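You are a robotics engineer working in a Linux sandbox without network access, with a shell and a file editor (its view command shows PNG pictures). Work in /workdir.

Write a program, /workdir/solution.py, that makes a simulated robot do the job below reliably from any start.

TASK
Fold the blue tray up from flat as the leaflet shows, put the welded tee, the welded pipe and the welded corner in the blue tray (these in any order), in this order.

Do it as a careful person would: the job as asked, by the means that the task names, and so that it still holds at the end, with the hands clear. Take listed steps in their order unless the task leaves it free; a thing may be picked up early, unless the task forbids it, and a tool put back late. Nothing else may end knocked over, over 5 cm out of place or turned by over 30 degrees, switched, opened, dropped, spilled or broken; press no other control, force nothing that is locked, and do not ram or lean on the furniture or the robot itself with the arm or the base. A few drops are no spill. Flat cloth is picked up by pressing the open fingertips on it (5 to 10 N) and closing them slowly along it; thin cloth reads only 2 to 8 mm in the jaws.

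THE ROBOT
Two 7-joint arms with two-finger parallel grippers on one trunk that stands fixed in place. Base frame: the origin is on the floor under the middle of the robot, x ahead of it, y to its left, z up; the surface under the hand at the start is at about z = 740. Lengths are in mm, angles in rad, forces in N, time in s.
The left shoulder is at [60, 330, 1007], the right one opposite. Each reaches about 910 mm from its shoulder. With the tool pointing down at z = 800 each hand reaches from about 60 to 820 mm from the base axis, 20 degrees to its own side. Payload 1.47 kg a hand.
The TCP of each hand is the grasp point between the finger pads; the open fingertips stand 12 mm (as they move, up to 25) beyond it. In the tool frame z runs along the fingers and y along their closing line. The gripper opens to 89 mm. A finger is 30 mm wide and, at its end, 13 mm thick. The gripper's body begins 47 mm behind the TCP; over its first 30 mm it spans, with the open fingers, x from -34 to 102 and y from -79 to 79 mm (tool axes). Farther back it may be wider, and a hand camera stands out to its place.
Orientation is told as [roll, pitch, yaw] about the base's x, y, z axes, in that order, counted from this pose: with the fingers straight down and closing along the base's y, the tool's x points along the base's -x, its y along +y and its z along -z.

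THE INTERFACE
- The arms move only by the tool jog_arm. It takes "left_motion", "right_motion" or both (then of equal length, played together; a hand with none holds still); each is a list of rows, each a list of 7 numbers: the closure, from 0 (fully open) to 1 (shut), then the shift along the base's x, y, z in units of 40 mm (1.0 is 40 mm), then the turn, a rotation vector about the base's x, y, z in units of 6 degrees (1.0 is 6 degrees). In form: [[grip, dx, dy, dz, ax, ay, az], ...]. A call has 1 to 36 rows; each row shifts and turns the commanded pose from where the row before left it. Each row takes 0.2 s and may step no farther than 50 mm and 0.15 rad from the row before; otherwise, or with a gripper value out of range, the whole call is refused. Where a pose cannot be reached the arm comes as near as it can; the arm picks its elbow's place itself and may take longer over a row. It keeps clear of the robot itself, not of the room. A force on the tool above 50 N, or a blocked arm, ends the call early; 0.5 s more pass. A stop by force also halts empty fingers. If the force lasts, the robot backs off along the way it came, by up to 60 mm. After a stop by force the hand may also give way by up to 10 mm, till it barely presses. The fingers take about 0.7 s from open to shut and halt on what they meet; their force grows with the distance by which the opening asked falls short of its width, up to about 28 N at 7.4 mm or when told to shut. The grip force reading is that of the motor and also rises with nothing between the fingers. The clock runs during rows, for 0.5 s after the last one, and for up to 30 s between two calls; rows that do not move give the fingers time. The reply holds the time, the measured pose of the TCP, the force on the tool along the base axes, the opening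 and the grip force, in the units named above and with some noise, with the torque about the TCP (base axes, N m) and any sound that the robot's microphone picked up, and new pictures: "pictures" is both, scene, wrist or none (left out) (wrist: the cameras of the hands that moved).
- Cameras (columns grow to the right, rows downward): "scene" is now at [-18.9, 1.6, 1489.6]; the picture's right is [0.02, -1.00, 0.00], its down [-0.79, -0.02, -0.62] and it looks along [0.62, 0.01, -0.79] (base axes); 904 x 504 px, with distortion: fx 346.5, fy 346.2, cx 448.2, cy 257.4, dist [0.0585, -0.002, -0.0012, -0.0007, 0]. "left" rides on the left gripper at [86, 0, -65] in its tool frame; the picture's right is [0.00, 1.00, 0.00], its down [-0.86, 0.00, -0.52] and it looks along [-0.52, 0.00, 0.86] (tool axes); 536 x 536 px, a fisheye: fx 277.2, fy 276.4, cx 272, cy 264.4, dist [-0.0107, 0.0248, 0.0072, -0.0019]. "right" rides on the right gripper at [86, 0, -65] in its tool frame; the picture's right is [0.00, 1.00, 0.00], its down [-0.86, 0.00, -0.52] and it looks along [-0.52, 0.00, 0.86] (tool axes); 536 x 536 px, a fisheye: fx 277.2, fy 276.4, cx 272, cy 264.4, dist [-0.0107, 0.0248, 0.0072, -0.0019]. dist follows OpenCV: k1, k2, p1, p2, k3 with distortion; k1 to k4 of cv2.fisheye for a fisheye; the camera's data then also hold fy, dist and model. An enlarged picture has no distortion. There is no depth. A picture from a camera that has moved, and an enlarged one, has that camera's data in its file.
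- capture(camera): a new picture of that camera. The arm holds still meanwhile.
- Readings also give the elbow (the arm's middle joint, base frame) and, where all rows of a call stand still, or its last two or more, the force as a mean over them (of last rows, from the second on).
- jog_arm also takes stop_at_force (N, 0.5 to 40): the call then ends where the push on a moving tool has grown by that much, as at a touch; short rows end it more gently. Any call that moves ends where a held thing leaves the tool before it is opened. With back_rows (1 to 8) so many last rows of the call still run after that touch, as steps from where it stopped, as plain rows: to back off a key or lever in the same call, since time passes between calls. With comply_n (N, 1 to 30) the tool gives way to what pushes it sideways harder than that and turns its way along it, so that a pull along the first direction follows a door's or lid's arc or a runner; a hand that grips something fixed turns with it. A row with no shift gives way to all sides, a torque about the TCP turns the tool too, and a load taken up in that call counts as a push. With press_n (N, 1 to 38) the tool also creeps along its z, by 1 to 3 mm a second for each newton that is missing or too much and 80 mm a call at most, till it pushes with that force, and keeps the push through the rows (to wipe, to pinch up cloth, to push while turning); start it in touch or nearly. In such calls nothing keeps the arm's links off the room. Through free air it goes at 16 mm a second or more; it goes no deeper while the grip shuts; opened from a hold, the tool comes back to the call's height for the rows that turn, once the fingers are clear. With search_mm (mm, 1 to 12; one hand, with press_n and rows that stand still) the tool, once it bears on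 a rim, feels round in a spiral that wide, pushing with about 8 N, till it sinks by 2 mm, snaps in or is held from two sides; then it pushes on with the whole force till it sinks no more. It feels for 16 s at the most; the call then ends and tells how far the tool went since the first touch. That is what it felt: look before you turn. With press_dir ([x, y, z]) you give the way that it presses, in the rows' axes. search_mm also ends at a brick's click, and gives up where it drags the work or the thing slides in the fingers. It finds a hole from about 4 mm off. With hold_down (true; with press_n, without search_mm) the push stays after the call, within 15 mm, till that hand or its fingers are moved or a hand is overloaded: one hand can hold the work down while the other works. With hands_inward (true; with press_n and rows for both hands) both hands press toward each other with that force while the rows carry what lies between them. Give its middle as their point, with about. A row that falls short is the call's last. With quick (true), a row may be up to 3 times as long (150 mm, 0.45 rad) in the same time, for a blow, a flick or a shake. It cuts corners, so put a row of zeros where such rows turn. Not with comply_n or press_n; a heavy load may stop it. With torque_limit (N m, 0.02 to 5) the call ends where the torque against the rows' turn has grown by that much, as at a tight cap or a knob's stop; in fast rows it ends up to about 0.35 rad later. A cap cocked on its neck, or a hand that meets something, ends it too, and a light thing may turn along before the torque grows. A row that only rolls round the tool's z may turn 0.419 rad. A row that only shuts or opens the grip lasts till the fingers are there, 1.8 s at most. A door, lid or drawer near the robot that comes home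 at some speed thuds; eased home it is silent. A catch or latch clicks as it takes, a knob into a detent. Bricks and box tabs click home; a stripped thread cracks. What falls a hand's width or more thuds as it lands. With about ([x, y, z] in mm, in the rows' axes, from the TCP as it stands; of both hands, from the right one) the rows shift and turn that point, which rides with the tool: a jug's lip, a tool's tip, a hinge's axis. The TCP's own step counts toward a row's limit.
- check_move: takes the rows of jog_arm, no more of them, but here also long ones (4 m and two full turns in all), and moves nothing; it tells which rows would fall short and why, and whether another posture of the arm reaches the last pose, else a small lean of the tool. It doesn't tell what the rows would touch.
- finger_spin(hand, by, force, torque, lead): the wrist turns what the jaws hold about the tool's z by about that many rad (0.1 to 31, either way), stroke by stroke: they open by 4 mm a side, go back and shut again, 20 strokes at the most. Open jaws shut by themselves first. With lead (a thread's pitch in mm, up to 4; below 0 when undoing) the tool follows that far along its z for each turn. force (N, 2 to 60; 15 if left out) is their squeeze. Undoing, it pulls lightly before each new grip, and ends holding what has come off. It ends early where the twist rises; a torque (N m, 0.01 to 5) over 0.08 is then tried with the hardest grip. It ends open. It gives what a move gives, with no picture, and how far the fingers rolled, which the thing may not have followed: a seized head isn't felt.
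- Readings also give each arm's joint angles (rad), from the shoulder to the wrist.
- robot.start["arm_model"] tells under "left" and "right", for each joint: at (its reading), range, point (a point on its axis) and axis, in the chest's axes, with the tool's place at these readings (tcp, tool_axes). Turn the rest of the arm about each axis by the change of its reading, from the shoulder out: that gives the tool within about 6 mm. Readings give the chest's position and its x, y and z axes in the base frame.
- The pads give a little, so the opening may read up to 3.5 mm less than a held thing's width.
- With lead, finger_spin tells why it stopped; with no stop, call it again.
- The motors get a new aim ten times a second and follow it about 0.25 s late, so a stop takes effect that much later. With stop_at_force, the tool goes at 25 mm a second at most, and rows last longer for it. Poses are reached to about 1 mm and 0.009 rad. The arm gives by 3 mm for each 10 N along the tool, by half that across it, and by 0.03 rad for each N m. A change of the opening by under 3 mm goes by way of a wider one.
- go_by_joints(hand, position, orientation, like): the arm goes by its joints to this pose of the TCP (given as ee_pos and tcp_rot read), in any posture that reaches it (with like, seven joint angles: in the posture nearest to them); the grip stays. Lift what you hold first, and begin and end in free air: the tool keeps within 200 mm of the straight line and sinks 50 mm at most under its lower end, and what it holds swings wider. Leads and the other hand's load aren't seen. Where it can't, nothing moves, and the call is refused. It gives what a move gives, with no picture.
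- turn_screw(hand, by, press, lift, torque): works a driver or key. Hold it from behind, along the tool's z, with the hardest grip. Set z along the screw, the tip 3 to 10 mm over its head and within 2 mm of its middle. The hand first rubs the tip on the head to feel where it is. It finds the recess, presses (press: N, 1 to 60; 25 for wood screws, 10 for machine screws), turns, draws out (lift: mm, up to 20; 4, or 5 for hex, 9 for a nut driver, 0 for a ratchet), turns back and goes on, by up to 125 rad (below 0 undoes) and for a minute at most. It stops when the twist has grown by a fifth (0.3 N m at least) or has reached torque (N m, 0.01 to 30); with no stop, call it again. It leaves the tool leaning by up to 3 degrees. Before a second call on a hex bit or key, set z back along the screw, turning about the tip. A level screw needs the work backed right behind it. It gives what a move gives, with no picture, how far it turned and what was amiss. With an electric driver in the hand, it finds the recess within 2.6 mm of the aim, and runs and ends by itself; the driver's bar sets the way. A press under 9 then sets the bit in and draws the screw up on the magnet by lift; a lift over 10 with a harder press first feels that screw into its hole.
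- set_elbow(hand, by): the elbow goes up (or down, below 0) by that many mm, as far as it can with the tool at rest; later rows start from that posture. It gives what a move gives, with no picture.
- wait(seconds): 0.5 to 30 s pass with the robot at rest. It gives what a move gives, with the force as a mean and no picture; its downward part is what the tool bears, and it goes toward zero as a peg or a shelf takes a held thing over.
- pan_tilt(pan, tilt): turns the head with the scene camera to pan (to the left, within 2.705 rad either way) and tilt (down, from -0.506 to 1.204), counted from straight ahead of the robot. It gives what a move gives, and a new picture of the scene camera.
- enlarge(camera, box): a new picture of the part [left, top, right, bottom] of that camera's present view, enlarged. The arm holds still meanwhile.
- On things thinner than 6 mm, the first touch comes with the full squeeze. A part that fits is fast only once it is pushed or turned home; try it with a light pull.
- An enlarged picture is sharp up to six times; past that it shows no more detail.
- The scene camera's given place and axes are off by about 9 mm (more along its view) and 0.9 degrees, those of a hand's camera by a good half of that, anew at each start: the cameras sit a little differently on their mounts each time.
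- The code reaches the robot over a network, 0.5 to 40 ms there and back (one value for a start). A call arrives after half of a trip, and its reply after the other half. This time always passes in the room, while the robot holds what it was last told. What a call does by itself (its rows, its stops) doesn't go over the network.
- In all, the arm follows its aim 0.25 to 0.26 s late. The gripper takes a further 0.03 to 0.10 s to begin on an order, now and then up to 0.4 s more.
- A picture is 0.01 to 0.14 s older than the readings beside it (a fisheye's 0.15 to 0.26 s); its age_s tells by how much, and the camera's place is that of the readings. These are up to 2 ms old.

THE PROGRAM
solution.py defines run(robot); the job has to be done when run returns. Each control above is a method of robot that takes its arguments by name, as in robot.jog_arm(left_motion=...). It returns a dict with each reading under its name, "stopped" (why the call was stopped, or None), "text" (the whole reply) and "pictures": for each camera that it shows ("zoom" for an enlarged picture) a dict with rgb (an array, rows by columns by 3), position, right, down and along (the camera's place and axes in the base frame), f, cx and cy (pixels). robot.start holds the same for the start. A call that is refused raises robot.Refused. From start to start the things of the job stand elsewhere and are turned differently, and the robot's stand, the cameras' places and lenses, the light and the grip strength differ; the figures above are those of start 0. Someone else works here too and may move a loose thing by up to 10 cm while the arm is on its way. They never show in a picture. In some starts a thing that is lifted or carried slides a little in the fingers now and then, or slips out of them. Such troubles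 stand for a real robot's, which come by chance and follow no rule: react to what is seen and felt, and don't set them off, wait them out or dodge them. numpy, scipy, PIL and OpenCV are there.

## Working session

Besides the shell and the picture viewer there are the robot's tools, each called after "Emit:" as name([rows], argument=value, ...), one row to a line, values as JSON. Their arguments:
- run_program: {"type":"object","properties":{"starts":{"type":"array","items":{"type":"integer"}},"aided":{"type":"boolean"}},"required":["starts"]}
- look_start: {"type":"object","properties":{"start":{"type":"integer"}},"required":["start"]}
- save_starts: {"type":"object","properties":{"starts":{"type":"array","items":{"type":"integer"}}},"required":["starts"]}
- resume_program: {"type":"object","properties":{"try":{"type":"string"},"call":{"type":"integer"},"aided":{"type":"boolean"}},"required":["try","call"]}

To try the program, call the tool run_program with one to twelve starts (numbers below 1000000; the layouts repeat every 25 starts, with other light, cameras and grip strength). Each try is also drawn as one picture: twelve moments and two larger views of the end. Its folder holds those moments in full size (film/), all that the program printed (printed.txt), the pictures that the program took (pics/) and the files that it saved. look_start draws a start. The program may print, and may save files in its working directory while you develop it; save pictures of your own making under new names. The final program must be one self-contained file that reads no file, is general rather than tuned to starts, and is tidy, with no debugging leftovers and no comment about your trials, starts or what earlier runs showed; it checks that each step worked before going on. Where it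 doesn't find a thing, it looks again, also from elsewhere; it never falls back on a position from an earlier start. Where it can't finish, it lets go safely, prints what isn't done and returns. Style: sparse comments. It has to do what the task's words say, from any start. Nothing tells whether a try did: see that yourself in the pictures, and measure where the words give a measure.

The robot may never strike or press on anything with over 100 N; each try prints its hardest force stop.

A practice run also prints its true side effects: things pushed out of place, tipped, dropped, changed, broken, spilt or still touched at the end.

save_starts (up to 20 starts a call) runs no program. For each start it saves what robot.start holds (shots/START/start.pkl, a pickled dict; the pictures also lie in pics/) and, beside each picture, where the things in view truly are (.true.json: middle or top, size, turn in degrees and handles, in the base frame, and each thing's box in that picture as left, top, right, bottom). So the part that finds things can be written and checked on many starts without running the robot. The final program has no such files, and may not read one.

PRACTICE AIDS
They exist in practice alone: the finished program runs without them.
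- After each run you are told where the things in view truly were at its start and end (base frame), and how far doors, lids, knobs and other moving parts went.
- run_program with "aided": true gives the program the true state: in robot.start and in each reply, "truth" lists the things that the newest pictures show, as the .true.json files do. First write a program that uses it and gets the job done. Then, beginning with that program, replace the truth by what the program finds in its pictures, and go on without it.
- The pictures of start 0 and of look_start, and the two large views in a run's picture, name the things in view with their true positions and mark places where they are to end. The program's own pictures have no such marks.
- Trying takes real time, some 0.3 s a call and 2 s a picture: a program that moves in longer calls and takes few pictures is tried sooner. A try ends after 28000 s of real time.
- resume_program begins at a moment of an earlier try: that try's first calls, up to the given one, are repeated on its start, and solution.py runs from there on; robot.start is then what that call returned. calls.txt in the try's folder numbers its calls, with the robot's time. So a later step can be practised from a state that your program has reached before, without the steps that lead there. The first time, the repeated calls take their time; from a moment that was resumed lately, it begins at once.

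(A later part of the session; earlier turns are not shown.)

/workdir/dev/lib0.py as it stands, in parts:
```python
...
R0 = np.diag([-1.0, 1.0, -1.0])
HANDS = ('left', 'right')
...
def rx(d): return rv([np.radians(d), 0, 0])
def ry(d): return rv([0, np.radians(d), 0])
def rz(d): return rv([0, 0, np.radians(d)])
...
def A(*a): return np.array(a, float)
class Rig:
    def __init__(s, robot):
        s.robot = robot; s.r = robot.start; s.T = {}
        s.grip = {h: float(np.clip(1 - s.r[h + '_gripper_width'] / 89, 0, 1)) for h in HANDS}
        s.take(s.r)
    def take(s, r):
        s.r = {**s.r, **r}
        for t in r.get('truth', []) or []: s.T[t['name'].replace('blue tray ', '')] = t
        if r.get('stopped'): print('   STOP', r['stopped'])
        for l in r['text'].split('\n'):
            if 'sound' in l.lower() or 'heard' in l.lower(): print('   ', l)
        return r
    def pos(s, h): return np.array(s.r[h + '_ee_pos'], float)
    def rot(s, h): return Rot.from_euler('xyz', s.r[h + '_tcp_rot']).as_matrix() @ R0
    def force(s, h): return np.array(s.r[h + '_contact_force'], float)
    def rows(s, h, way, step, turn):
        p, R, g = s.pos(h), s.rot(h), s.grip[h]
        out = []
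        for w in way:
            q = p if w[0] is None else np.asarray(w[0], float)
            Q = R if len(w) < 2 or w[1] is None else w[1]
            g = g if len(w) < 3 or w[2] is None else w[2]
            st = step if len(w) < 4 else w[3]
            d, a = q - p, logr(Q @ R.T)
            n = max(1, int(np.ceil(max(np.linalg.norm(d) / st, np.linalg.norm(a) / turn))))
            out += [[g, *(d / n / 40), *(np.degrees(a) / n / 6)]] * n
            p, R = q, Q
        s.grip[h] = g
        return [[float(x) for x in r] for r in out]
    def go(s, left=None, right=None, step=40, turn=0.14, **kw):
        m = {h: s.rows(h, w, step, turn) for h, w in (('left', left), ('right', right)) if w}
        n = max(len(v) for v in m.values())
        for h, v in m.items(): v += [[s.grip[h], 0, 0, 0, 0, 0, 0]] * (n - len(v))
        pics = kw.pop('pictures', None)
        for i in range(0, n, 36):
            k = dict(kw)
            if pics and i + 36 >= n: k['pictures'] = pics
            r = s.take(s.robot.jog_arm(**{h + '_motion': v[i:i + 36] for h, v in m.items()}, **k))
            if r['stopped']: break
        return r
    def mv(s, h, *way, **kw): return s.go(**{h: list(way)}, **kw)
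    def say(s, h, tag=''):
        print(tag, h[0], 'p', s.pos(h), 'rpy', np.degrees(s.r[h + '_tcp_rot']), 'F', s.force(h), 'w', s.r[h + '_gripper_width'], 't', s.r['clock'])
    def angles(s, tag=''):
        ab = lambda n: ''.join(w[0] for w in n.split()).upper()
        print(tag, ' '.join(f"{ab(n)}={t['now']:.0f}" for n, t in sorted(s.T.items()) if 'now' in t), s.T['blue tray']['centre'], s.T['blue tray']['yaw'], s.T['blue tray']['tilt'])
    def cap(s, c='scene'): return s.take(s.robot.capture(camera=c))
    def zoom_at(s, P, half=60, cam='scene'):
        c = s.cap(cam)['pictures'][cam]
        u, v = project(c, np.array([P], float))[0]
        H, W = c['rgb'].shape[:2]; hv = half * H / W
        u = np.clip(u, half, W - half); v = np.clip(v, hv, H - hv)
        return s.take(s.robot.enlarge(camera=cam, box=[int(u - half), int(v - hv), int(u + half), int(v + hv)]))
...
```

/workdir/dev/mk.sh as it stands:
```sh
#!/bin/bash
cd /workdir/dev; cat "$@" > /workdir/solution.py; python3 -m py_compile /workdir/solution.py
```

Emit:
run_program(starts=[7], aided=true)

```text
start 7: the program ran to its end; ended at 54 s after 48 calls; force stops 0; side effects: none; picture: runs/004_start7/film.png
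truly, at the start (base frame, mm): blue tray middle [565.0, 71.0, 741.0], turned -92.0 degrees; welded tee middle [566.0, 444.0, 758.0], turned -146.0 degrees; blue tray inside top [569.0, 71.0, 743.0], turned -92.0 degrees; welded pipe middle [515.0, -297.0, 760.0], turned 98.0 degrees; welded corner middle [431.0, -246.0, 758.0], turned -140.0 degrees; blue tray right front ear middle [463.0, -60.0, 741.0], turned to 0.0 degrees (shut 90.0, open 0.0); blue tray right inner wall middle [556.0, -138.0, 741.0], turned to 0.0 degrees (shut 90.0, open 0.0); blue tray right wall top middle [558.0, -103.0, 741.0], turned to 0.0 degrees (shut 90.0, open 0.0); blue tray left front ear middle [474.0, 210.0, 741.0], turned to 0.0 degrees (shut 90.0, open 0.0); blue tray right outer wall middle [559.0, -69.0, 741.0], turned to 0.0 degrees (shut 90.0, open 0.0); blue tray front wall middle [467.0, 75.0, 741.0], turned to 0.0 degrees (shut 90.0, open 0.0); blue tray left outer wall middle [570.0, 211.0, 741.0], turned to 0.0 degrees (shut 90.0, open 0.0); blue tray left wall top middle [572.0, 246.0, 741.0], turned to 0.0 degrees (shut 90.0, open 0.0); blue tray left inner wall middle [573.0, 280.0, 741.0], turned to 0.0 degrees (shut 90.0, open 0.0); blue tray right back ear middle [656.0, -67.0, 741.0], turned to 0.0 degrees (shut 90.0, open 0.0); blue tray left back ear middle [667.0, 202.0, 741.0], turned to 0.0 degrees (shut 90.0, open 0.0)
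truly, at the end (base frame, mm): blue tray middle [565.0, 71.0, 741.0], turned -92.0 degrees; welded tee middle [566.0, 444.0, 758.0], turned -146.0 degrees; blue tray inside top [569.0, 71.0, 743.0], turned -92.0 degrees; welded pipe middle [515.0, -297.0, 760.0], turned 98.0 degrees; welded corner middle [431.0, -246.0, 758.0], turned -140.0 degrees; blue tray right inner wall middle [556.0, -138.0, 741.0], turned to 0.0 degrees (shut 90.0, open 0.0); blue tray right wall top middle [558.0, -103.0, 741.0], turned to 0.0 degrees (shut 90.0, open 0.0); blue tray right back ear middle [656.0, -67.0, 741.0], turned to 0.0 degrees (shut 90.0, open 0.0); blue tray right outer wall middle [559.0, -69.0, 741.0], turned to 0.0 degrees (shut 90.0, open 0.0); blue tray right front ear middle [463.0, -60.0, 741.0], turned to 0.0 degrees (shut 90.0, open 0.0); leaflet middle [851.0, -49.0, 873.0], turned -81.0 degrees; blue tray back wall middle [663.0, 67.0, 741.0], turned to 0.0 degrees (shut 90.0, open 0.0); blue tray left front ear middle [474.0, 210.0, 741.0], turned to 0.0 degrees (shut 90.0, open 0.0); blue tray front wall middle [467.0, 75.0, 741.0], turned to 0.0 degrees (shut 90.0, open 0.0); blue tray left outer wall middle [570.0, 211.0, 741.0], turned to 0.0 degrees (shut 90.0, open 0.0); blue tray left wall top middle [572.0, 246.0, 741.0], turned to 0.0 degrees (shut 90.0, open 0.0)
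truly, parts that move: blue tray right front ear turns from 90 (shut) to 0 (open) degrees: 0 at the start, 0 to 0 on the way, 0 at the end; blue tray right inner wall turns from 90 (shut) to 0 (open) degrees: 0 at the start, 0 to 0 on the way, 0 at the end; blue tray right wall top turns from 90 (shut) to 0 (open) degrees: 0 at the start, 0 to 0 on the way, 0 at the end; blue tray left front ear turns from 90 (shut) to 0 (open) degrees: 0 at the start, 0 to 0 on the way, 0 at the end; blue tray right outer wall turns from 90 (shut) to 0 (open) degrees: 0 at the start, 0 to 0 on the way, 0 at the end; blue tray front wall turns from 90 (shut) to 0 (open) degrees: 0 at the start, 0 to 0 on the way, 0 at the end; blue tray left outer wall turns from 90 (shut) to 0 (open) degrees: 0 at the start, 0 to 0 on the way, 0 at the end; blue tray left wall top turns from 90 (shut) to 0 (open) degrees: 0 at the start, 0 to 0 on the way, 0 at the end
031, 0.942]
stopped in row 14 (right hand): the force on the tool changed by as much as was asked; the commanded pose now lies on the row's line, as far along as the tool got
  rest r p [ 639.6 -249.7  752.5] rpy [0.1 0.  0.3] F [-0.4 -1.1  0.1] w 88.1 t 21.6
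  -2 r p [ 639.7 -249.5  752.2] rpy [0.  0.  0.3] F [-1.  -0.5  3.8] w 88.8 t 22.7
  rest r p [ 639.7 -249.5  752.2] rpy [0.  0.  0.3] F [-1.9 -1.5  4. ] w 88.8 t 23.8
   STOP stopped in row 11 (right hand): the force on the tool changed by as much as was asked; the commanded pose now lies on the row's line, as far along as the tool got
touch 0.25 r p [ 640.3 -250.1  759.5] rpy [ 0.1  0.  -0.2] F [ 0.4 -0.3  0.8] w 66.3 t 28.4
  rest r p [ 640.3 -250.   759.5] rpy [ 0.1  0.  -0.2] F [-0.3 -0.2  0.3] w 66.3 t 29.5
  -2 r p [ 640.3 -249.8  759.3] rpy [ 0.   0.  -0.2] F [-0.8 -1.2  4. ] w 66.6 t 30.6
  rest r p [ 640.3 -249.8  759.3] rpy [ 0.   0.  -0.2] F [-2.3 -0.2  3.3] w 66.6 t 31.7
   STOP stopped in row 8 (right hand): the force on the tool changed by as much as was asked; the commanded pose now lies on the row's line, as far along as the tool got
touch 0.50 r p [ 640.8 -249.7  763.9] rpy [-0.4  0.  -0.2] F [-0.4 -0.4  0.9] w 44.6 t 35.6
  rest r p [ 640.8 -249.6  763.9] rpy [-0.4  0.  -0.2] F [-0.6 -1.1 -0.1] w 44.6 t 36.7
  -2 r p [ 640.5 -249.6  763.8] rpy [-0.2 -0.1 -0.2] F [0.9 0.2 1.8] w 44.6 t 37.8
  rest r p [ 640.5 -249.6  763.8] rpy [-0.2 -0.1 -0.2] F [ 0.3 -1.3  2.4] w 44.6 t 38.9
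   STOP stopped in row 8 (right hand): the force on the tool changed by as much as was asked; the commanded pose now lies on the row's line, as far along as the tool got
touch 0.75 r p [ 639.8 -249.5  765.3] rpy [ 0.1 -0.4  0.3] F [0.4 0.3 0. ] w 22.3 t 42.8
  rest r p [ 639.8 -249.4  765.3] rpy [ 0.1 -0.4  0.4] F [0.4 0.1 0.3] w 22.3 t 43.9
  -2 r p [ 641.  -249.1  765.4] rpy [ 0.  -0.3  0.4] F [-1.2 -0.1  3.7] w 22.3 t 45.0
  rest r p [ 641.  -249.1  765.4] rpy [ 0.1 -0.3  0.4] F [-1.3  0.5  3.8] w 22.3 t 46.1
   STOP stopped in row 8 (right hand): the force on the tool changed by as much as was asked; the commanded pose now lies on the row's line, as far along as the tool got
touch 1.00 r p [ 640.9 -250.7  764.5] rpy [0.1 0.1 0. ] F [-0.1 -0.5  0.4] w 0.0 t 50.0
  rest r p [ 640.9 -250.7  764.5] rpy [0.1 0.1 0. ] F [-0.6  1.  -0.7] w 0.0 t 51.0
  -2 r p [ 641.1 -250.7  764.4] rpy [0.1 0.  0. ] F [-1.7  0.   3.9] w 0.0 t 52.1
  rest r p [ 641.1 -250.7  764.4] rpy [0.1 0.  0. ] F [-2.  -0.6  3.5] w 0.0 t 53.3
```

```bash
cd /workdir; cat > dev/mont.py <<'E'
import sys,glob,cv2,numpy as np
# usage: mont.py cols width files...
cols=int(sys.argv[1]); w=int(sys.argv[2]); fs=sys.argv[3:]
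ims=[]
for f in fs:
    im=cv2.imread(f); im=cv2.resize(im,(w,int(im.shape[0]*w/im.shape[1])),interpolation=cv2.INTER_AREA)
    cv2.putText(im,f.split('/')[-1][:-4],(3,14),0,0.45,(0,255,255),1); ims.append(im)
h=max(i.shape[0] for i in ims)
ims=[np.pad(i,((0,h-i.shape[0]),(0,0),(0,0))) for i in ims]
while len(ims)%cols: ims.append(ims[0]*0)
cv2.imwrite('/workdir/pics/m.png',np.vstack([np.hstack(ims[i:i+cols]) for i in range(0,len(ims),cols)]))
E
python3 dev/mont.py 2 600 runs/004_start7/pics/*zoom.png; head -12 runs/004_start7/printed.txt
```

```text
 l p [420.2 201.  999.7] rpy [0. 0. 0.] F [-0.2  0.7  1.1] w 89.1 t 2.6
 r p [499.8 -58.5 901.7] rpy [80.1 -0.2  0.4] F [-0.2 -0.6  0. ] w 88.8 t 2.6
zero l p [420.3 201.  999.7] rpy [0. 0. 0.] F [-0.9 -1.1  0.2] w 89.1 t 3.3
zero l p [420.3 201.  999.7] rpy [0. 0. 0.] F [-0.6  1.3  0.3] w 89.1 t 4.0
zero l p [420.3 201.  999.7] rpy [0. 0. 0.] F [ 0.1 -0.8 -0.1] w 89.1 t 4.7
 r p [499.5 -59.7 901.5] rpy [80.  -0.2  0.2] F [-0.2  0.6  0. ] w 44.9 t 8.1
 r p [499.5 -59.7 901.5] rpy [80.  -0.2  0.2] F [ 0.1 -0.1 -0.4] w 0.0 t 9.8
 r p [482.9 -58.8 901.7] rpy [ 78.1 -29.1   5.3] F [ 1.1 -0.7 -0.5] w 88.1 t 11.4
   STOP stopped in row 14 (right hand): the force on the tool changed by as much as was asked; the commanded pose now lies on the row's line, as far along as the tool got
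touch 0.00 r p [ 639.6 -249.7  752.5] rpy [0.1 0.  0.3] F [-0.2 -0.2  0.3] w 88.1 t 20.5
clock: 20.5
left_ee_pos: [440.5, 199.7, 1059.8]
```

View /workdir/pics/m.png

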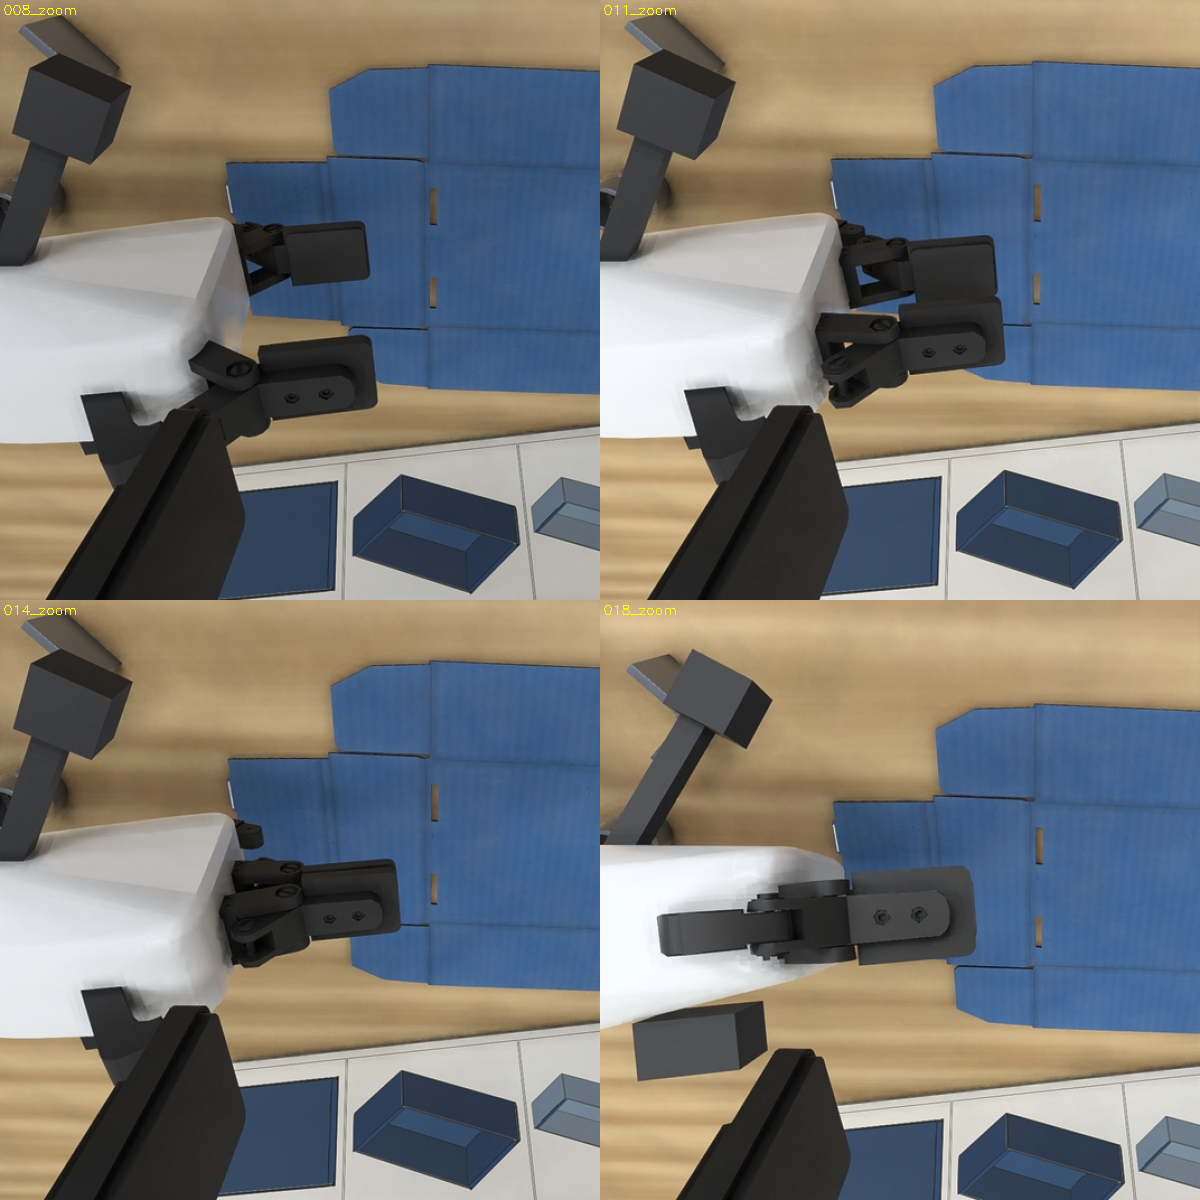

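```bash
cd /workdir/dev && python3 - <<'E'
s=open('lib0.py').read()
s=s.replace("        s.take(s.r)\n","        s.take(s.r); s.cmd={}\n        for h in HANDS: s.sync(h)\n    def sync(s, h): s.cmd[h] = (s.pos(h), s.rot(h))\n")
s=s.replace("p, R, g = s.pos(h), s.rot(h), s.grip[h]","(p, R), g = s.cmd[h], s.grip[h]")
s=s.replace("        s.grip[h] = g\n","        s.grip[h] = g; s.cmd[h] = (p, R)\n")
s=s.replace("            if r['stopped']: break\n","            if r['stopped']:\n                for h in m: s.sync(h)\n                break\n")
s=s.replace("print('   STOP', r['stopped'])","print('   STOP', r['stopped'][:90])")
s+='''
def tiplen(g): return float(np.interp(g,[0,.125,.25,.375,.5,.75,1],[12.4,16.3,19.5,22,23.9,25.3,24.5]))
def pad(P, R, g, side):
    """TCP that puts the inner tip edge of finger `side` (tool y sign; 0: middle) at P"""
    return np.asarray(P,float) - R @ A(0, side*44.5*(1-g), tiplen(g))
class Tray:
    def __init__(s, g):
        t=g.T['blue tray']; s.a=(t['yaw']-90+90)%180-90; s.R=rz(s.a); s.c=A(*t['centre'][:2],740)
    def __call__(s,x,y,z): return s.c+s.R@A(x,y,z)
def look(g,tag,zoom=False,half=110):
    if zoom: g.zoom_at(A(*g.T['blue tray']['centre'])+A(0,0,30),half)
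    else: g.cap()
    g.angles(tag)
'''
open('lib0.py','w').write(s)
E
cat > e2.py <<'E'
def run(robot):
    g = Rig(robot); g.cap('left'); t=Tray(g)
    RL=t.R@rx(-30)@R0
    RR=t.R@ry(-8)@rz(90)@R0
    side=-np.sign((RR[:,1]@t.R[:,0]))
    g.go(left=[(pad(t(25,75,40),RL,1,0),RL,1)], right=[(pad(t(-135,-50,60),RR,0,side),RR,0)])
    g.mv('left',(pad(t(25,75,12),RL,1,0),))
    g.mv('left',(pad(t(25,75,-3),RL,1,0),),step=3,stop_at_force=3); g.say('left')
    g.mv('left',(g.cmd['left'][0]-A(0,0,5),),(None,),(None,)); g.say('left')
    g.mv('right',(pad(t(-135,-50,8),RR,0,side),))
    g.mv('right',(pad(t(-135,-50,-3),RR,0,side),),step=2,stop_at_force=3); g.say('right')
    z0=(g.pos('right')-pad(t(-135,-50,0),RR,0,side))[2]; print('z0',z0)
    P=lambda x,z: pad(t(x,-50,z+z0),RR,0,side)
    g.mv('right',(P(-135,0.4),))
    g.mv('right',(P(-120,0.4),),step=2,stop_at_force=3); g.say('right')
    x0=(t.R.T@(g.pos('right')-P(0,0)))[0]; print('edge',x0)
    r=-66.5-x0-1.2
    look(g,'touch',1)
    for th in (0,5,10,20,30,40):
        g.mv('right',(P(-66.5-r*np.cos(np.radians(th)),0.4+r*np.sin(np.radians(th))),),(None,),(None,),step=4); g.say('right',str(th)); g.say('left')
        look(g,str(th),th in(10,40))
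    for x in (-100,-85,-68):
        g.mv('right',(P(x,38),),(None,),(None,),step=6); g.say('right',str(x)); look(g,str(x))
    g.mv('right',(P(-115,38),),step=10); look(g,'back',1)
    for x in (-55,-40,-25):
        g.mv('right',(P(x,38),),(None,),(None,),step=10); g.say('right',str(x)); look(g,str(x))
        g.mv('right',(P(-105,38),),step=10); look(g,'back')
    g.take(robot.wait(seconds=10)); look(g,'10s')
    g.take(robot.wait(seconds=30)); look(g,'40s',1)
E
./mk.sh lib0.py e2.py
```

```text
(no output)
```

Emit:
run_program(starts=[7], aided=true)

```text
start 7: the program ran to its end; ended at 82 s after 51 calls; force stops 0; side effects: tray is still touched; picture: runs/005_start7/film.png
truly, at the start (base frame, mm): blue tray middle [565.0, 71.0, 741.0], turned -92.0 degrees; welded tee middle [566.0, 444.0, 758.0], turned -146.0 degrees; blue tray inside top [569.0, 71.0, 743.0], turned -92.0 degrees; welded pipe middle [515.0, -297.0, 760.0], turned 98.0 degrees; welded corner middle [431.0, -246.0, 758.0], turned -140.0 degrees; blue tray right front ear middle [463.0, -60.0, 741.0], turned to 0.0 degrees (shut 90.0, open 0.0); blue tray right inner wall middle [556.0, -138.0, 741.0], turned to 0.0 degrees (shut 90.0, open 0.0); blue tray right wall top middle [558.0, -103.0, 741.0], turned to 0.0 degrees (shut 90.0, open 0.0); blue tray left front ear middle [474.0, 210.0, 741.0], turned to 0.0 degrees (shut 90.0, open 0.0); blue tray right outer wall middle [559.0, -69.0, 741.0], turned to 0.0 degrees (shut 90.0, open 0.0); blue tray front wall middle [467.0, 75.0, 741.0], turned to 0.0 degrees (shut 90.0, open 0.0); blue tray left outer wall middle [570.0, 211.0, 741.0], turned to 0.0 degrees (shut 90.0, open 0.0); blue tray left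 wall top middle [572.0, 246.0, 741.0], turned to 0.0 degrees (shut 90.0, open 0.0); blue tray left inner wall middle [573.0, 280.0, 741.0], turned to 0.0 degrees (shut 90.0, open 0.0); blue tray right back ear middle [656.0, -67.0, 741.0], turned to 0.0 degrees (shut 90.0, open 0.0); blue tray left back ear middle [667.0, 202.0, 741.0], turned to 0.0 degrees (shut 90.0, open 0.0)
truly, at the end (base frame, mm): blue tray middle [566.0, 70.0, 741.0], turned -92.0 degrees; welded tee middle [566.0, 444.0, 758.0], turned -146.0 degrees; blue tray inside top [570.0, 70.0, 743.0], turned -92.0 degrees; welded pipe middle [515.0, -297.0, 760.0], turned 98.0 degrees; welded corner middle [431.0, -246.0, 758.0], turned -140.0 degrees; blue tray left outer wall middle [572.0, 210.0, 741.0], turned to 0.0 degrees (shut 90.0, open 0.0); blue tray left back ear middle [668.0, 201.0, 742.0], turned to 0.0 degrees (shut 90.0, open 0.0); blue tray left wall top middle [573.0, 245.0, 742.0], turned to -0.0 degrees (shut 90.0, open 0.0); blue tray right front ear middle [463.0, -60.0, 742.0], turned to -0.0 degrees (shut 90.0, open 0.0); blue tray front wall middle [468.0, 75.0, 742.0], turned to 0.0 degrees (shut 90.0, open 0.0); blue tray back wall middle [664.0, 66.0, 742.0], turned to 0.0 degrees (shut 90.0, open 0.0); blue tray left inner wall middle [575.0, 279.0, 742.0], turned to -0.0 degrees (shut 90.0, open 0.0); blue tray left front ear middle [475.0, 209.0, 742.0], turned to 0.0 degrees (shut 90.0, open 0.0); blue tray right outer wall middle [560.0, -69.0, 742.0], turned to -0.0 degrees (shut 90.0, open 0.0); blue tray right wall top middle [558.0, -104.0, 742.0], turned to -0.0 degrees (shut 90.0, open 0.0); blue tray right inner wall middle [557.0, -139.0, 742.0], turned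 to -0.0 degrees (shut 90.0, open 0.0)
truly, parts that move: blue tray right front ear turns from 90 (shut) to 0 (open) degrees: 0 at the start, 0 to 0 on the way, -0 at the end; blue tray right inner wall turns from 90 (shut) to 0 (open) degrees: 0 at the start, 0 to 0 on the way, -0 at the end; blue tray right wall top turns from 90 (shut) to 0 (open) degrees: 0 at the start, 0 to 0 on the way, -0 at the end; blue tray left front ear turns from 90 (shut) to 0 (open) degrees: 0 at the start, 0 to 0 on the way, 0 at the end; blue tray right outer wall turns from 90 (shut) to 0 (open) degrees: 0 at the start, 0 to 0 on the way, -0 at the end; blue tray front wall turns from 90 (shut) to 0 (open) degrees: 0 at the start, 0 to 0 on the way, 0 at the end; blue tray left outer wall turns from 90 (shut) to 0 (open) degrees: 0 at the start, 0 to 0 on the way, 0 at the end; blue tray left wall top turns from 90 (shut) to 0 (open) degrees: 0 at the start, 0 to 0 on the way, -0 at the end
.  767.2] rpy [-30.3  -0.3  -1.8] F [-0.7  1.6  8.1] w 0.1 t 18.9
20 BW=0 FW=0 LBE=0 LFE=0 LIW=-0 LOW=0 LWT=-0 RBE=0 RFE=0 RIW=-0 ROW=-0 RWT=-0 [566.0, 71.0, 741.0] -92.0 0
30 r p [484.4  12.8 802.8] rpy [-7.6 -0.4 81.9] F [-1.  -0.2  0.9] w 88.8 t 21.2
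 l p [593.1 157.  767.2] rpy [-30.3  -0.3  -1.8] F [-1.2  0.1  8.2] w 0.1 t 21.2
30 BW=0 FW=0 LBE=0 LFE=0 LIW=-0 LOW=0 LWT=-0 RBE=0 RFE=0 RIW=-0 ROW=-0 RWT=-0 [566.0, 71.0, 741.0] -92.0 0
40 r p [489.8  12.  808.7] rpy [-7.9 -0.4 81. ] F [-0.1 -0.3 -0.1] w 88.8 t 22.9
 l p [593.1 157.  767.2] rpy [-30.3  -0.3  -1.8] F [-0.8  0.9  9.1] w 0.1 t 22.9
40 BW=0 FW=0 LBE=0 LFE=0 LIW=-0 LOW=0 LWT=-0 RBE=0 RFE=0 RIW=-0 ROW=-0 RWT=-0 [566.0, 71.0, 741.0] -92.0 0
-100 r p [490.4  10.6 808.3] rpy [-7.9 -0.4 81. ] F [ 0.1  0.  -0.2] w 88.8 t 24.4
-100 BW=0 FW=0 LBE=0 LFE=0 LIW=-0 LOW=0 LWT=-0 RBE=0 RFE=0 RIW=-0 ROW=-0 RWT=-0 [566.0, 71.0, 741.0] -92.0 0
-85 r p [497.9   7.7 809.1] rpy [-8.3 -0.6 80. ] F [ 1.1 -0.4 -0.4] w 88.8 t 25.5
-85 BW=0 FW=0 LBE=0 LFE=0 LIW=-0 LOW=0 LWT=-0 RBE=0 RFE=0 RIW=-0 ROW=-0 RWT=-0 [566.0, 71.0, 741.0] -92.0 0
-68 r p [503.3   7.6 809.5] rpy [-8.6 -0.5 79.5] F [-0.1 -0.5  0.1] w 88.8 t 26.5
-68 BW=0 FW=0 LBE=0 LFE=0 LIW=-0 LOW=0 LWT=-0 RBE=0 RFE=0 RIW=-0 ROW=-0 RWT=-0 [566.0, 71.0, 741.0] -92.0 0
back BW=0 FW=0 LBE=0 LFE=0 LIW=-0 LOW=0 LWT=-0 RBE=0 RFE=0 RIW=-0 ROW=-0 RWT=-0 [566.0, 71.0, 741.0] -92.0 0
-55 r p [512.6   5.1 809.3] rpy [-8.7 -1.  78.6] F [-0.2 -0.5  0. ] w 88.8 t 30.8
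-55 BW=0 FW=0 LBE=0 LFE=0 LIW=-0 LOW=0 LWT=-0 RBE=0 RFE=0 RIW=-0 ROW=-0 RWT=-0 [566.0, 71.0, 741.0] -92.0 0
back BW=0 FW=0 LBE=0 LFE=0 LIW=-0 LOW=0 LWT=-0 RBE=0 RFE=0 RIW=-0 ROW=-0 RWT=-0 [566.0, 71.0, 741.0] -92.0 0
-40 r p [513.9   6.3 808.9] rpy [-8.7 -1.  78.5] F [0.2 0.  0.2] w 88.8 t 34.5
-40 BW=0 FW=0 LBE=0 LFE=0 LIW=-0 LOW=0 LWT=-0 RBE=0 RFE=0 RIW=-0 ROW=-0 RWT=-0 [566.0, 71.0, 741.0] -92.0 0
back BW=0 FW=0 LBE=0 LFE=0 LIW=-0 LOW=0 LWT=-0 RBE=0 RFE=0 RIW=-0 ROW=-0 RWT=-0 [566.0, 70.0, 741.0] -92.0 0
-25 r p [516.8   5.5 808.6] rpy [-8.6 -1.  78. ] F [0.2 0.7 0.3] w 88.8 t 38.5
-25 BW=0 FW=0 LBE=0 LFE=0 LIW=-0 LOW=0 LWT=-0 RBE=0 RFE=0 RIW=-0 ROW=-0 RWT=-0 [566.0, 70.0, 741.0] -92.0 0
back BW=0 FW=0 LBE=0 LFE=0 LIW=-0 LOW=0 LWT=-0 RBE=0 RFE=0 RIW=-0 ROW=-0 RWT=-0 [566.0, 70.0, 741.0] -92.0 0
10s BW=0 FW=0 LBE=0 LFE=0 LIW=-0 LOW=0 LWT=-0 RBE=0 RFE=0 RIW=-0 ROW=-0 RWT=-0 [566.0, 70.0, 741.0] -92.0 0
40s BW=0 FW=0 LBE=0 LFE=0 LIW=-0 LOW=0 LWT=-0 RBE=0 RFE=-0 RIW=-0 ROW=-0 RWT=-0 [566.0, 70.0, 741.0] -92.0 0
```

```bash
cd /workdir; python3 dev/mont.py 2 600 runs/005_start7/pics/*zoom.png; head -22 runs/005_start7/printed.txt | cut -c1-200
```

```text
   STOP stopped in row 4 (left hand): the force on the tool changed by as much as was asked; the c
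 l p [592.2 157.6 768. ] rpy [-30.1   0.   -1.8] F [ 0.  -1.   0.6] w 0.1 t 6.4
 l p [592.9 157.1 767.2] rpy [-30.3  -0.2  -1.8] F [-1.5  1.5  8.1] w 0.1 t 7.5
 r p [468.5  14.8 771.4] rpy [-7.6 -0.3 82.8] F [-0.3  0.1  0.2] w 88.8 t 10.1
z0 12.927472954881637
 r p [482.   14.5 787. ] rpy [-7.5 -0.4 82.4] F [ 0.3 -0.5 -0.4] w 88.8 t 13.6
edge -123.31879968598876
touch BW=0 FW=0 LBE=0 LFE=0 LIW=-0 LOW=0 LWT=-0 RBE=0 RFE=0 RIW=-0 ROW=-0 RWT=-0 [566.0, 71.0, 741.0] -92.0 0
0 r p [480.4  13.3 788. ] rpy [-7.6 -0.3 82.3] F [0.3 0.3 0.2] w 88.8 t 15.6
 l p [593.  157.  767.2] rpy [-30.3  -0.2  -1.8] F [-2.4  0.8  9.3] w 0.1 t 15.6
0 BW=0 FW=0 LBE=0 LFE=0 LIW=-0 LOW=0 LWT=-0 RBE=0 RFE=0 RIW=-0 ROW=-0 RWT=-0 [566.0, 71.0, 741.0] -92.0 0
5 r p [480.9  13.5 793.3] rpy [-7.6 -0.3 82.3] F [0.8 0.2 0.3] w 88.8 t 16.9
 l p [593.  157.  767.2] rpy [-30.3  -0.2  -1.8] F [-1.5  1.6  8.9] w 0.1 t 16.9
5 BW=0 FW=0 LBE=0 LFE=0 LIW=-0 LOW=0 LWT=-0 RBE=0 RFE=0 RIW=-0 ROW=-0 RWT=-0 [566.0, 71.0, 741.0] -92.0 0
10 r p [480.9  13.6 797.7] rpy [-7.6 -0.3 82.3] F [0.5 0.2 0.3] w 88.8 t 18.2
 l p [593.  157.  767.2] rpy [-30.3  -0.2  -1.8] F [-1.   1.6  8.6] w 0.1 t 18.2
10 BW=0 FW=0 LBE=0 LFE=0 LIW=-0 LOW=0 LWT=-0 RBE=0 RFE=0 RIW=-0 ROW=-0 RWT=-0 [566.0, 71.0, 741.0] -92.0 0
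20 r p [480.8  13.6 797.6] rpy [-7.6 -0.3 82.3] F [-0.6 -0.5  0.1] w 88.8 t 18.9
 l p [593.  157.  767.2] rpy [-30.3  -0.3  -1.8] F [-0.7  1.6  8.1] w 0.1 t 18.9
20 BW=0 FW=0 LBE=0 LFE=0 LIW=-0 LOW=0 LWT=-0 RBE=0 RFE=0 RIW=-0 ROW=-0 RWT=-0 [566.0, 71.0, 741.0] -92.0 0
30 r p [484.4  12.8 802.8] rpy [-7.6 -0.4 81.9] F [-1.  -0.2  0.9] w 88.8 t 21.2
 l p [593.1 157.  767.2] rpy [-30.3  -0.3  -1.8] F [-1.2  0.1  8.2] w 0.1 t 21.2
```

View /workdir/pics/m.png

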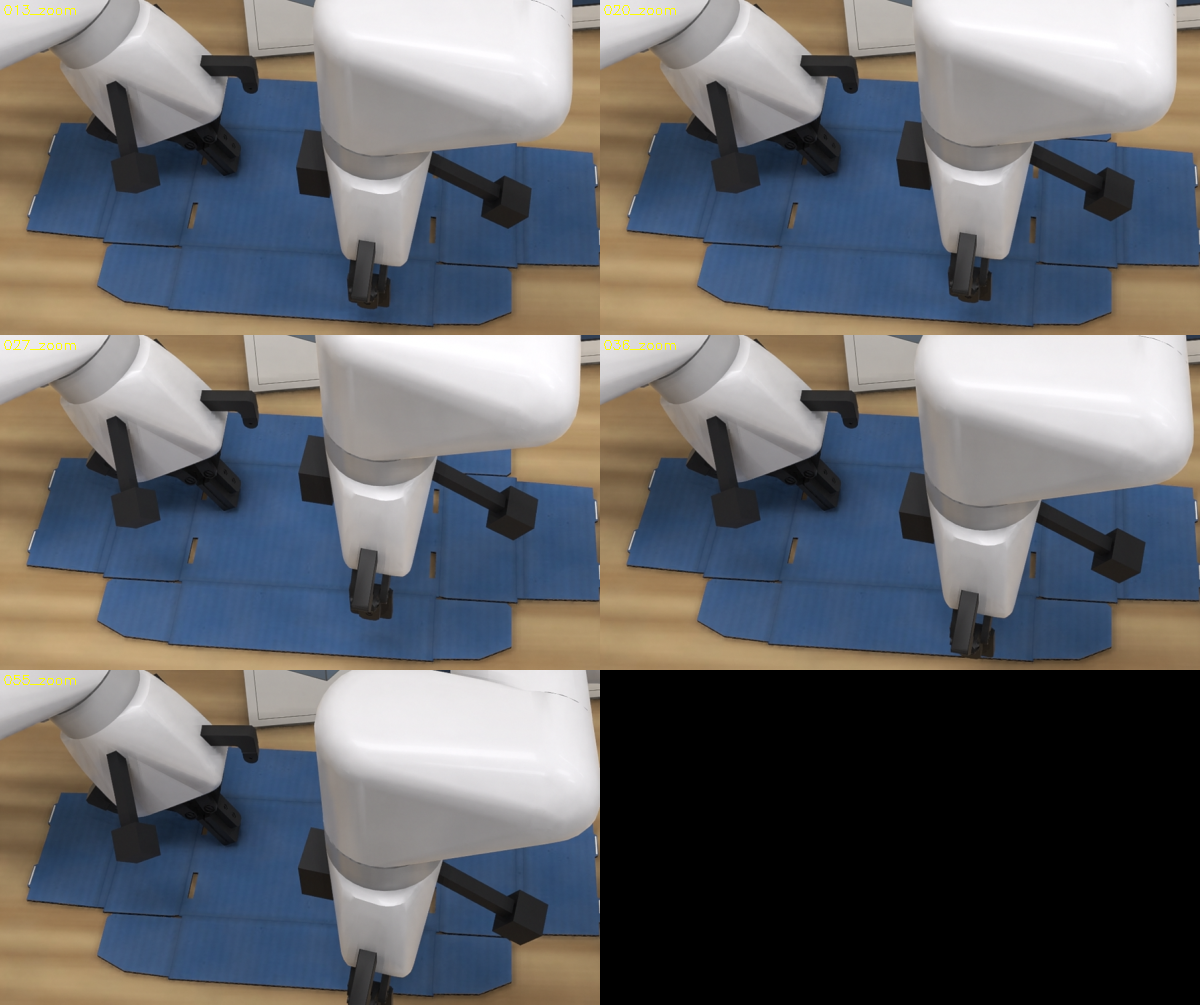

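```bash
cd /workdir/dev && python3 - <<'E'
s=open('lib0.py').read()
s=s.replace("""            if 'sound' in l.lower() or 'heard' in l.lower(): print('   ', l)""","""            if not l.startswith(('left_','right_','clock','chest','head','left joints','right joints','stopped in')) and 'clock' in r and 'left_ee_pos' in r: print('  >', l[:230])""")
open('lib0.py','w').write(s)
E
cat > e3.py <<'E'
def run(robot):
    g = Rig(robot); g.cap('left'); t=Tray(g)
    RL=t.R@rx(-30)@R0
    RR=t.R@ry(-8)@rz(90)@R0
    side=-np.sign((RR[:,1]@t.R[:,0]))
    g.go(left=[(pad(t(25,75,40),RL,1,0),RL,1)], right=[(pad(t(-135,-50,60),RR,0,side),RR,0)])
    g.say('right'); print(g.cmd['right'][0], g.r['right_joint angles'], g.r['left_joint angles'])
    g.mv('left',(pad(t(25,75,12),RL,1,0),))
    keep=g.cmd['right']
    rows=g.rows('right',[(pad(t(-135,-50,8),RR,0,side),)],40,.14)
    print(robot.check_move(right_motion=rows)['text'])
    r=robot.jog_arm(right_motion=rows); print(r['text'])
E
./mk.sh lib0.py e3.py
```

```text
(no output)
```

Emit:
run_program(starts=[7], aided=true)

```text
start 7: the program ran to its end; ended at 6 s after 5 calls; force stops 0; side effects: none; picture: runs/006_start7/film.png
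truly, at the start (base frame, mm): blue tray middle [565.0, 71.0, 741.0], turned -92.0 degrees; welded tee middle [566.0, 444.0, 758.0], turned -146.0 degrees; blue tray inside top [569.0, 71.0, 743.0], turned -92.0 degrees; welded pipe middle [515.0, -297.0, 760.0], turned 98.0 degrees; welded corner middle [431.0, -246.0, 758.0], turned -140.0 degrees; blue tray right front ear middle [463.0, -60.0, 741.0], turned to 0.0 degrees (shut 90.0, open 0.0); blue tray right inner wall middle [556.0, -138.0, 741.0], turned to 0.0 degrees (shut 90.0, open 0.0); blue tray right wall top middle [558.0, -103.0, 741.0], turned to 0.0 degrees (shut 90.0, open 0.0); blue tray left front ear middle [474.0, 210.0, 741.0], turned to 0.0 degrees (shut 90.0, open 0.0); blue tray right outer wall middle [559.0, -69.0, 741.0], turned to 0.0 degrees (shut 90.0, open 0.0); blue tray front wall middle [467.0, 75.0, 741.0], turned to 0.0 degrees (shut 90.0, open 0.0); blue tray left outer wall middle [570.0, 211.0, 741.0], turned to 0.0 degrees (shut 90.0, open 0.0); blue tray left wall top middle [572.0, 246.0, 741.0], turned to 0.0 degrees (shut 90.0, open 0.0); blue tray left inner wall middle [573.0, 280.0, 741.0], turned to 0.0 degrees (shut 90.0, open 0.0); blue tray right back ear middle [656.0, -67.0, 741.0], turned to 0.0 degrees (shut 90.0, open 0.0); blue tray left back ear middle [667.0, 202.0, 741.0], turned to 0.0 degrees (shut 90.0, open 0.0)
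truly, at the end (base frame, mm): blue tray middle [565.0, 71.0, 741.0], turned -92.0 degrees; welded tee middle [566.0, 444.0, 758.0], turned -146.0 degrees; blue tray inside top [569.0, 71.0, 743.0], turned -92.0 degrees; welded pipe middle [515.0, -297.0, 760.0], turned 98.0 degrees; welded corner middle [431.0, -246.0, 758.0], turned -140.0 degrees; blue tray left outer wall middle [570.0, 211.0, 741.0], turned to 0.0 degrees (shut 90.0, open 0.0); blue tray front wall middle [467.0, 75.0, 741.0], turned to 0.0 degrees (shut 90.0, open 0.0); blue tray right front ear middle [463.0, -60.0, 741.0], turned to 0.0 degrees (shut 90.0, open 0.0); blue tray left back ear middle [667.0, 202.0, 741.0], turned to 0.0 degrees (shut 90.0, open 0.0); blue tray left wall top middle [572.0, 246.0, 741.0], turned to 0.0 degrees (shut 90.0, open 0.0); blue tray back wall middle [663.0, 67.0, 741.0], turned to 0.0 degrees (shut 90.0, open 0.0); blue tray left inner wall middle [573.0, 280.0, 741.0], turned to 0.0 degrees (shut 90.0, open 0.0); blue tray right outer wall middle [559.0, -69.0, 741.0], turned to 0.0 degrees (shut 90.0, open 0.0); blue tray left front ear middle [474.0, 210.0, 741.0], turned to 0.0 degrees (shut 90.0, open 0.0); blue tray right wall top middle [558.0, -103.0, 741.0], turned to 0.0 degrees (shut 90.0, open 0.0); blue tray right inner wall middle [556.0, -138.0, 741.0], turned to 0.0 degrees (shut 90.0, open 0.0)
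truly, parts that move: blue tray right front ear turns from 90 (shut) to 0 (open) degrees: 0 at the start, 0 to 0 on the way, 0 at the end; blue tray right inner wall turns from 90 (shut) to 0 (open) degrees: 0 at the start, 0 to 0 on the way, 0 at the end; blue tray right wall top turns from 90 (shut) to 0 (open) degrees: 0 at the start, 0 to 0 on the way, 0 at the end; blue tray left front ear turns from 90 (shut) to 0 (open) degrees: 0 at the start, 0 to 0 on the way, 0 at the end; blue tray right outer wall turns from 90 (shut) to 0 (open) degrees: 0 at the start, 0 to 0 on the way, 0 at the end; blue tray front wall turns from 90 (shut) to 0 (open) degrees: 0 at the start, 0 to 0 on the way, 0 at the end; blue tray left outer wall turns from 90 (shut) to 0 (open) degrees: 0 at the start, 0 to 0 on the way, 0 at the end; blue tray left wall top turns from 90 (shut) to 0 (open) degrees: 0 at the start, 0 to 0 on the way, 0 at the end
  > right hand out of reach, approached as far as the arm can: row 12 (row 12: joint 7 at its end (1 is at the shoulder); short by 17.0 mm and 0.087 rad)
 r p [468.1  15.  833.2] rpy [-7.3 -0.1 83. ] F [ 0.1 -0.8 -0.5] w 88.8 t 4.3
[470.7  24.3 818.5] [2.724, -1.312, -1.546, 1.939, -1.449, 1.508, -3.065] [2.185, -1.309, -1.78, 1.897, -0.963, 0.93, -2.482]
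every row is in reach
clock: 6.0
left_ee_pos: [591.3, 158.3, 774.2]
left_tcp_rot: [-0.52, -0.002, -0.036]
left_contact_force: [1.2, 0.3, -0.6]
left_torque: [0.03, -0.04, 0.01]
left_gripper_width: 0.1
left_grasp_force: 22.8
left_joint angles: [2.203, -1.342, -1.831, 1.888, -0.998, 0.892, -2.491]
left_elbow: [268.5, 533.1, 1059.3]
right_ee_pos: [467.2, 13.6, 780.4]
right_tcp_rot: [-0.133, -0.007, 1.447]
right_contact_force: [0.0, -0.6, 0.2]
right_torque: [0.04, -0.05, 0.0]
right_gripper_width: 88.8
right_grasp_force: 0.0
right_joint angles: [2.728, -1.374, -1.639, 1.967, -1.548, 1.44, -3.033]
right_elbow: [345.0, -397.2, 1060.6]
right joints allow a turn about the tool's z of: [6.109, 0.0]
chest position: [-0.2, -0.1, 1007.1]
chest axes: [[1.0, 0.0, 0.0001], [0.0, 1.0, 0.0002], [-0.0001, -0.0002, 1.0]]
head pan, tilt: [0.031, 0.942]
```

```bash
cd /workdir/dev && python3 - <<'E'
s=open('lib0.py').read()
s=s.replace("            if r['stopped']:\n","            if 'out of reach' in r['text'] and not r['stopped']:\n                for h in m:\n                    if h+' hand out of reach' in r['text']: s.sync(h)\n            if r['stopped']:\n")
s=s.replace("print('   STOP', r['stopped'][:90])","(None if 'as much as was asked' in r['stopped'] else print('   STOP', r['stopped'][:150]))")
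s=s.replace("""' '.join(f"{ab(n)}={t['now']:.0f}" for n, t in sorted(s.T.items()) if 'now' in t)""","""' '.join(f"{ab(n)}={t['now']:.0f}" for n, t in sorted(s.T.items()) if 'now' in t and abs(t['now'])>0.6)""")
open('lib0.py','w').write(s)
E
cat > e2.py <<'E'
def run(robot):
    g = Rig(robot); g.cap('left'); t=Tray(g)
    RL=t.R@rx(-35)@R0
    RR=t.R@ry(-8)@rz(-90)@R0
    side=-np.sign((RR[:,1]@t.R[:,0]))
    Y=-85
    g.go(left=[(pad(t(25,90,40),RL,1,0),RL,1)], right=[(pad(t(-135,Y,60),RR,0,side),RR,0)])
    g.mv('left',(pad(t(25,90,12),RL,1,0),))
    g.mv('left',(pad(t(25,90,-3),RL,1,0),),step=3,stop_at_force=3)
    g.mv('left',(g.cmd['left'][0]-A(0,0,8),),(None,),(None,)); g.say('left')
    g.mv('right',(pad(t(-135,Y,8),RR,0,side),))
    g.mv('right',(pad(t(-135,Y,-3),RR,0,side),),step=2,stop_at_force=3)
    z0=(g.pos('right')-pad(t(-135,Y,0),RR,0,side))[2]; print('z0',z0)
    P=lambda x,z: pad(t(x,Y,z+z0),RR,0,side)
    g.mv('right',(P(-135,0.4),))
    g.mv('right',(P(-120,0.4),),step=2,stop_at_force=3)
    x0=(t.R.T@(g.pos('right')-P(0,0)))[0]; print('edge',x0)
    r=-66.5-x0-2
    F=lambda: str(g.force('right'))
    for th in (0,5,10,20,30,40):
        g.mv('right',(P(-66.5-r*np.cos(np.radians(th)),0.4+r*np.sin(np.radians(th))),),(None,),(None,),(None,),step=4)
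        look(g,str(th)+F(),th in(10,40))
    for x in (-100,-85,-68):
        g.mv('right',(P(x,38),),(None,),(None,),(None,),step=6); look(g,str(x)+F())
    g.mv('right',(P(-115,38),),step=10); look(g,'back',1)
    for x in (-55,-40,-25):
        g.mv('right',(P(x,38),),(None,),(None,),(None,),step=10); look(g,str(x)+F())
        g.mv('right',(P(-105,38),),step=10); look(g,'back')
    g.take(robot.wait(seconds=10)); look(g,'10s')
    g.take(robot.wait(seconds=30)); look(g,'40s',1)
E
./mk.sh lib0.py e2.py
```

```text
(no output)
```

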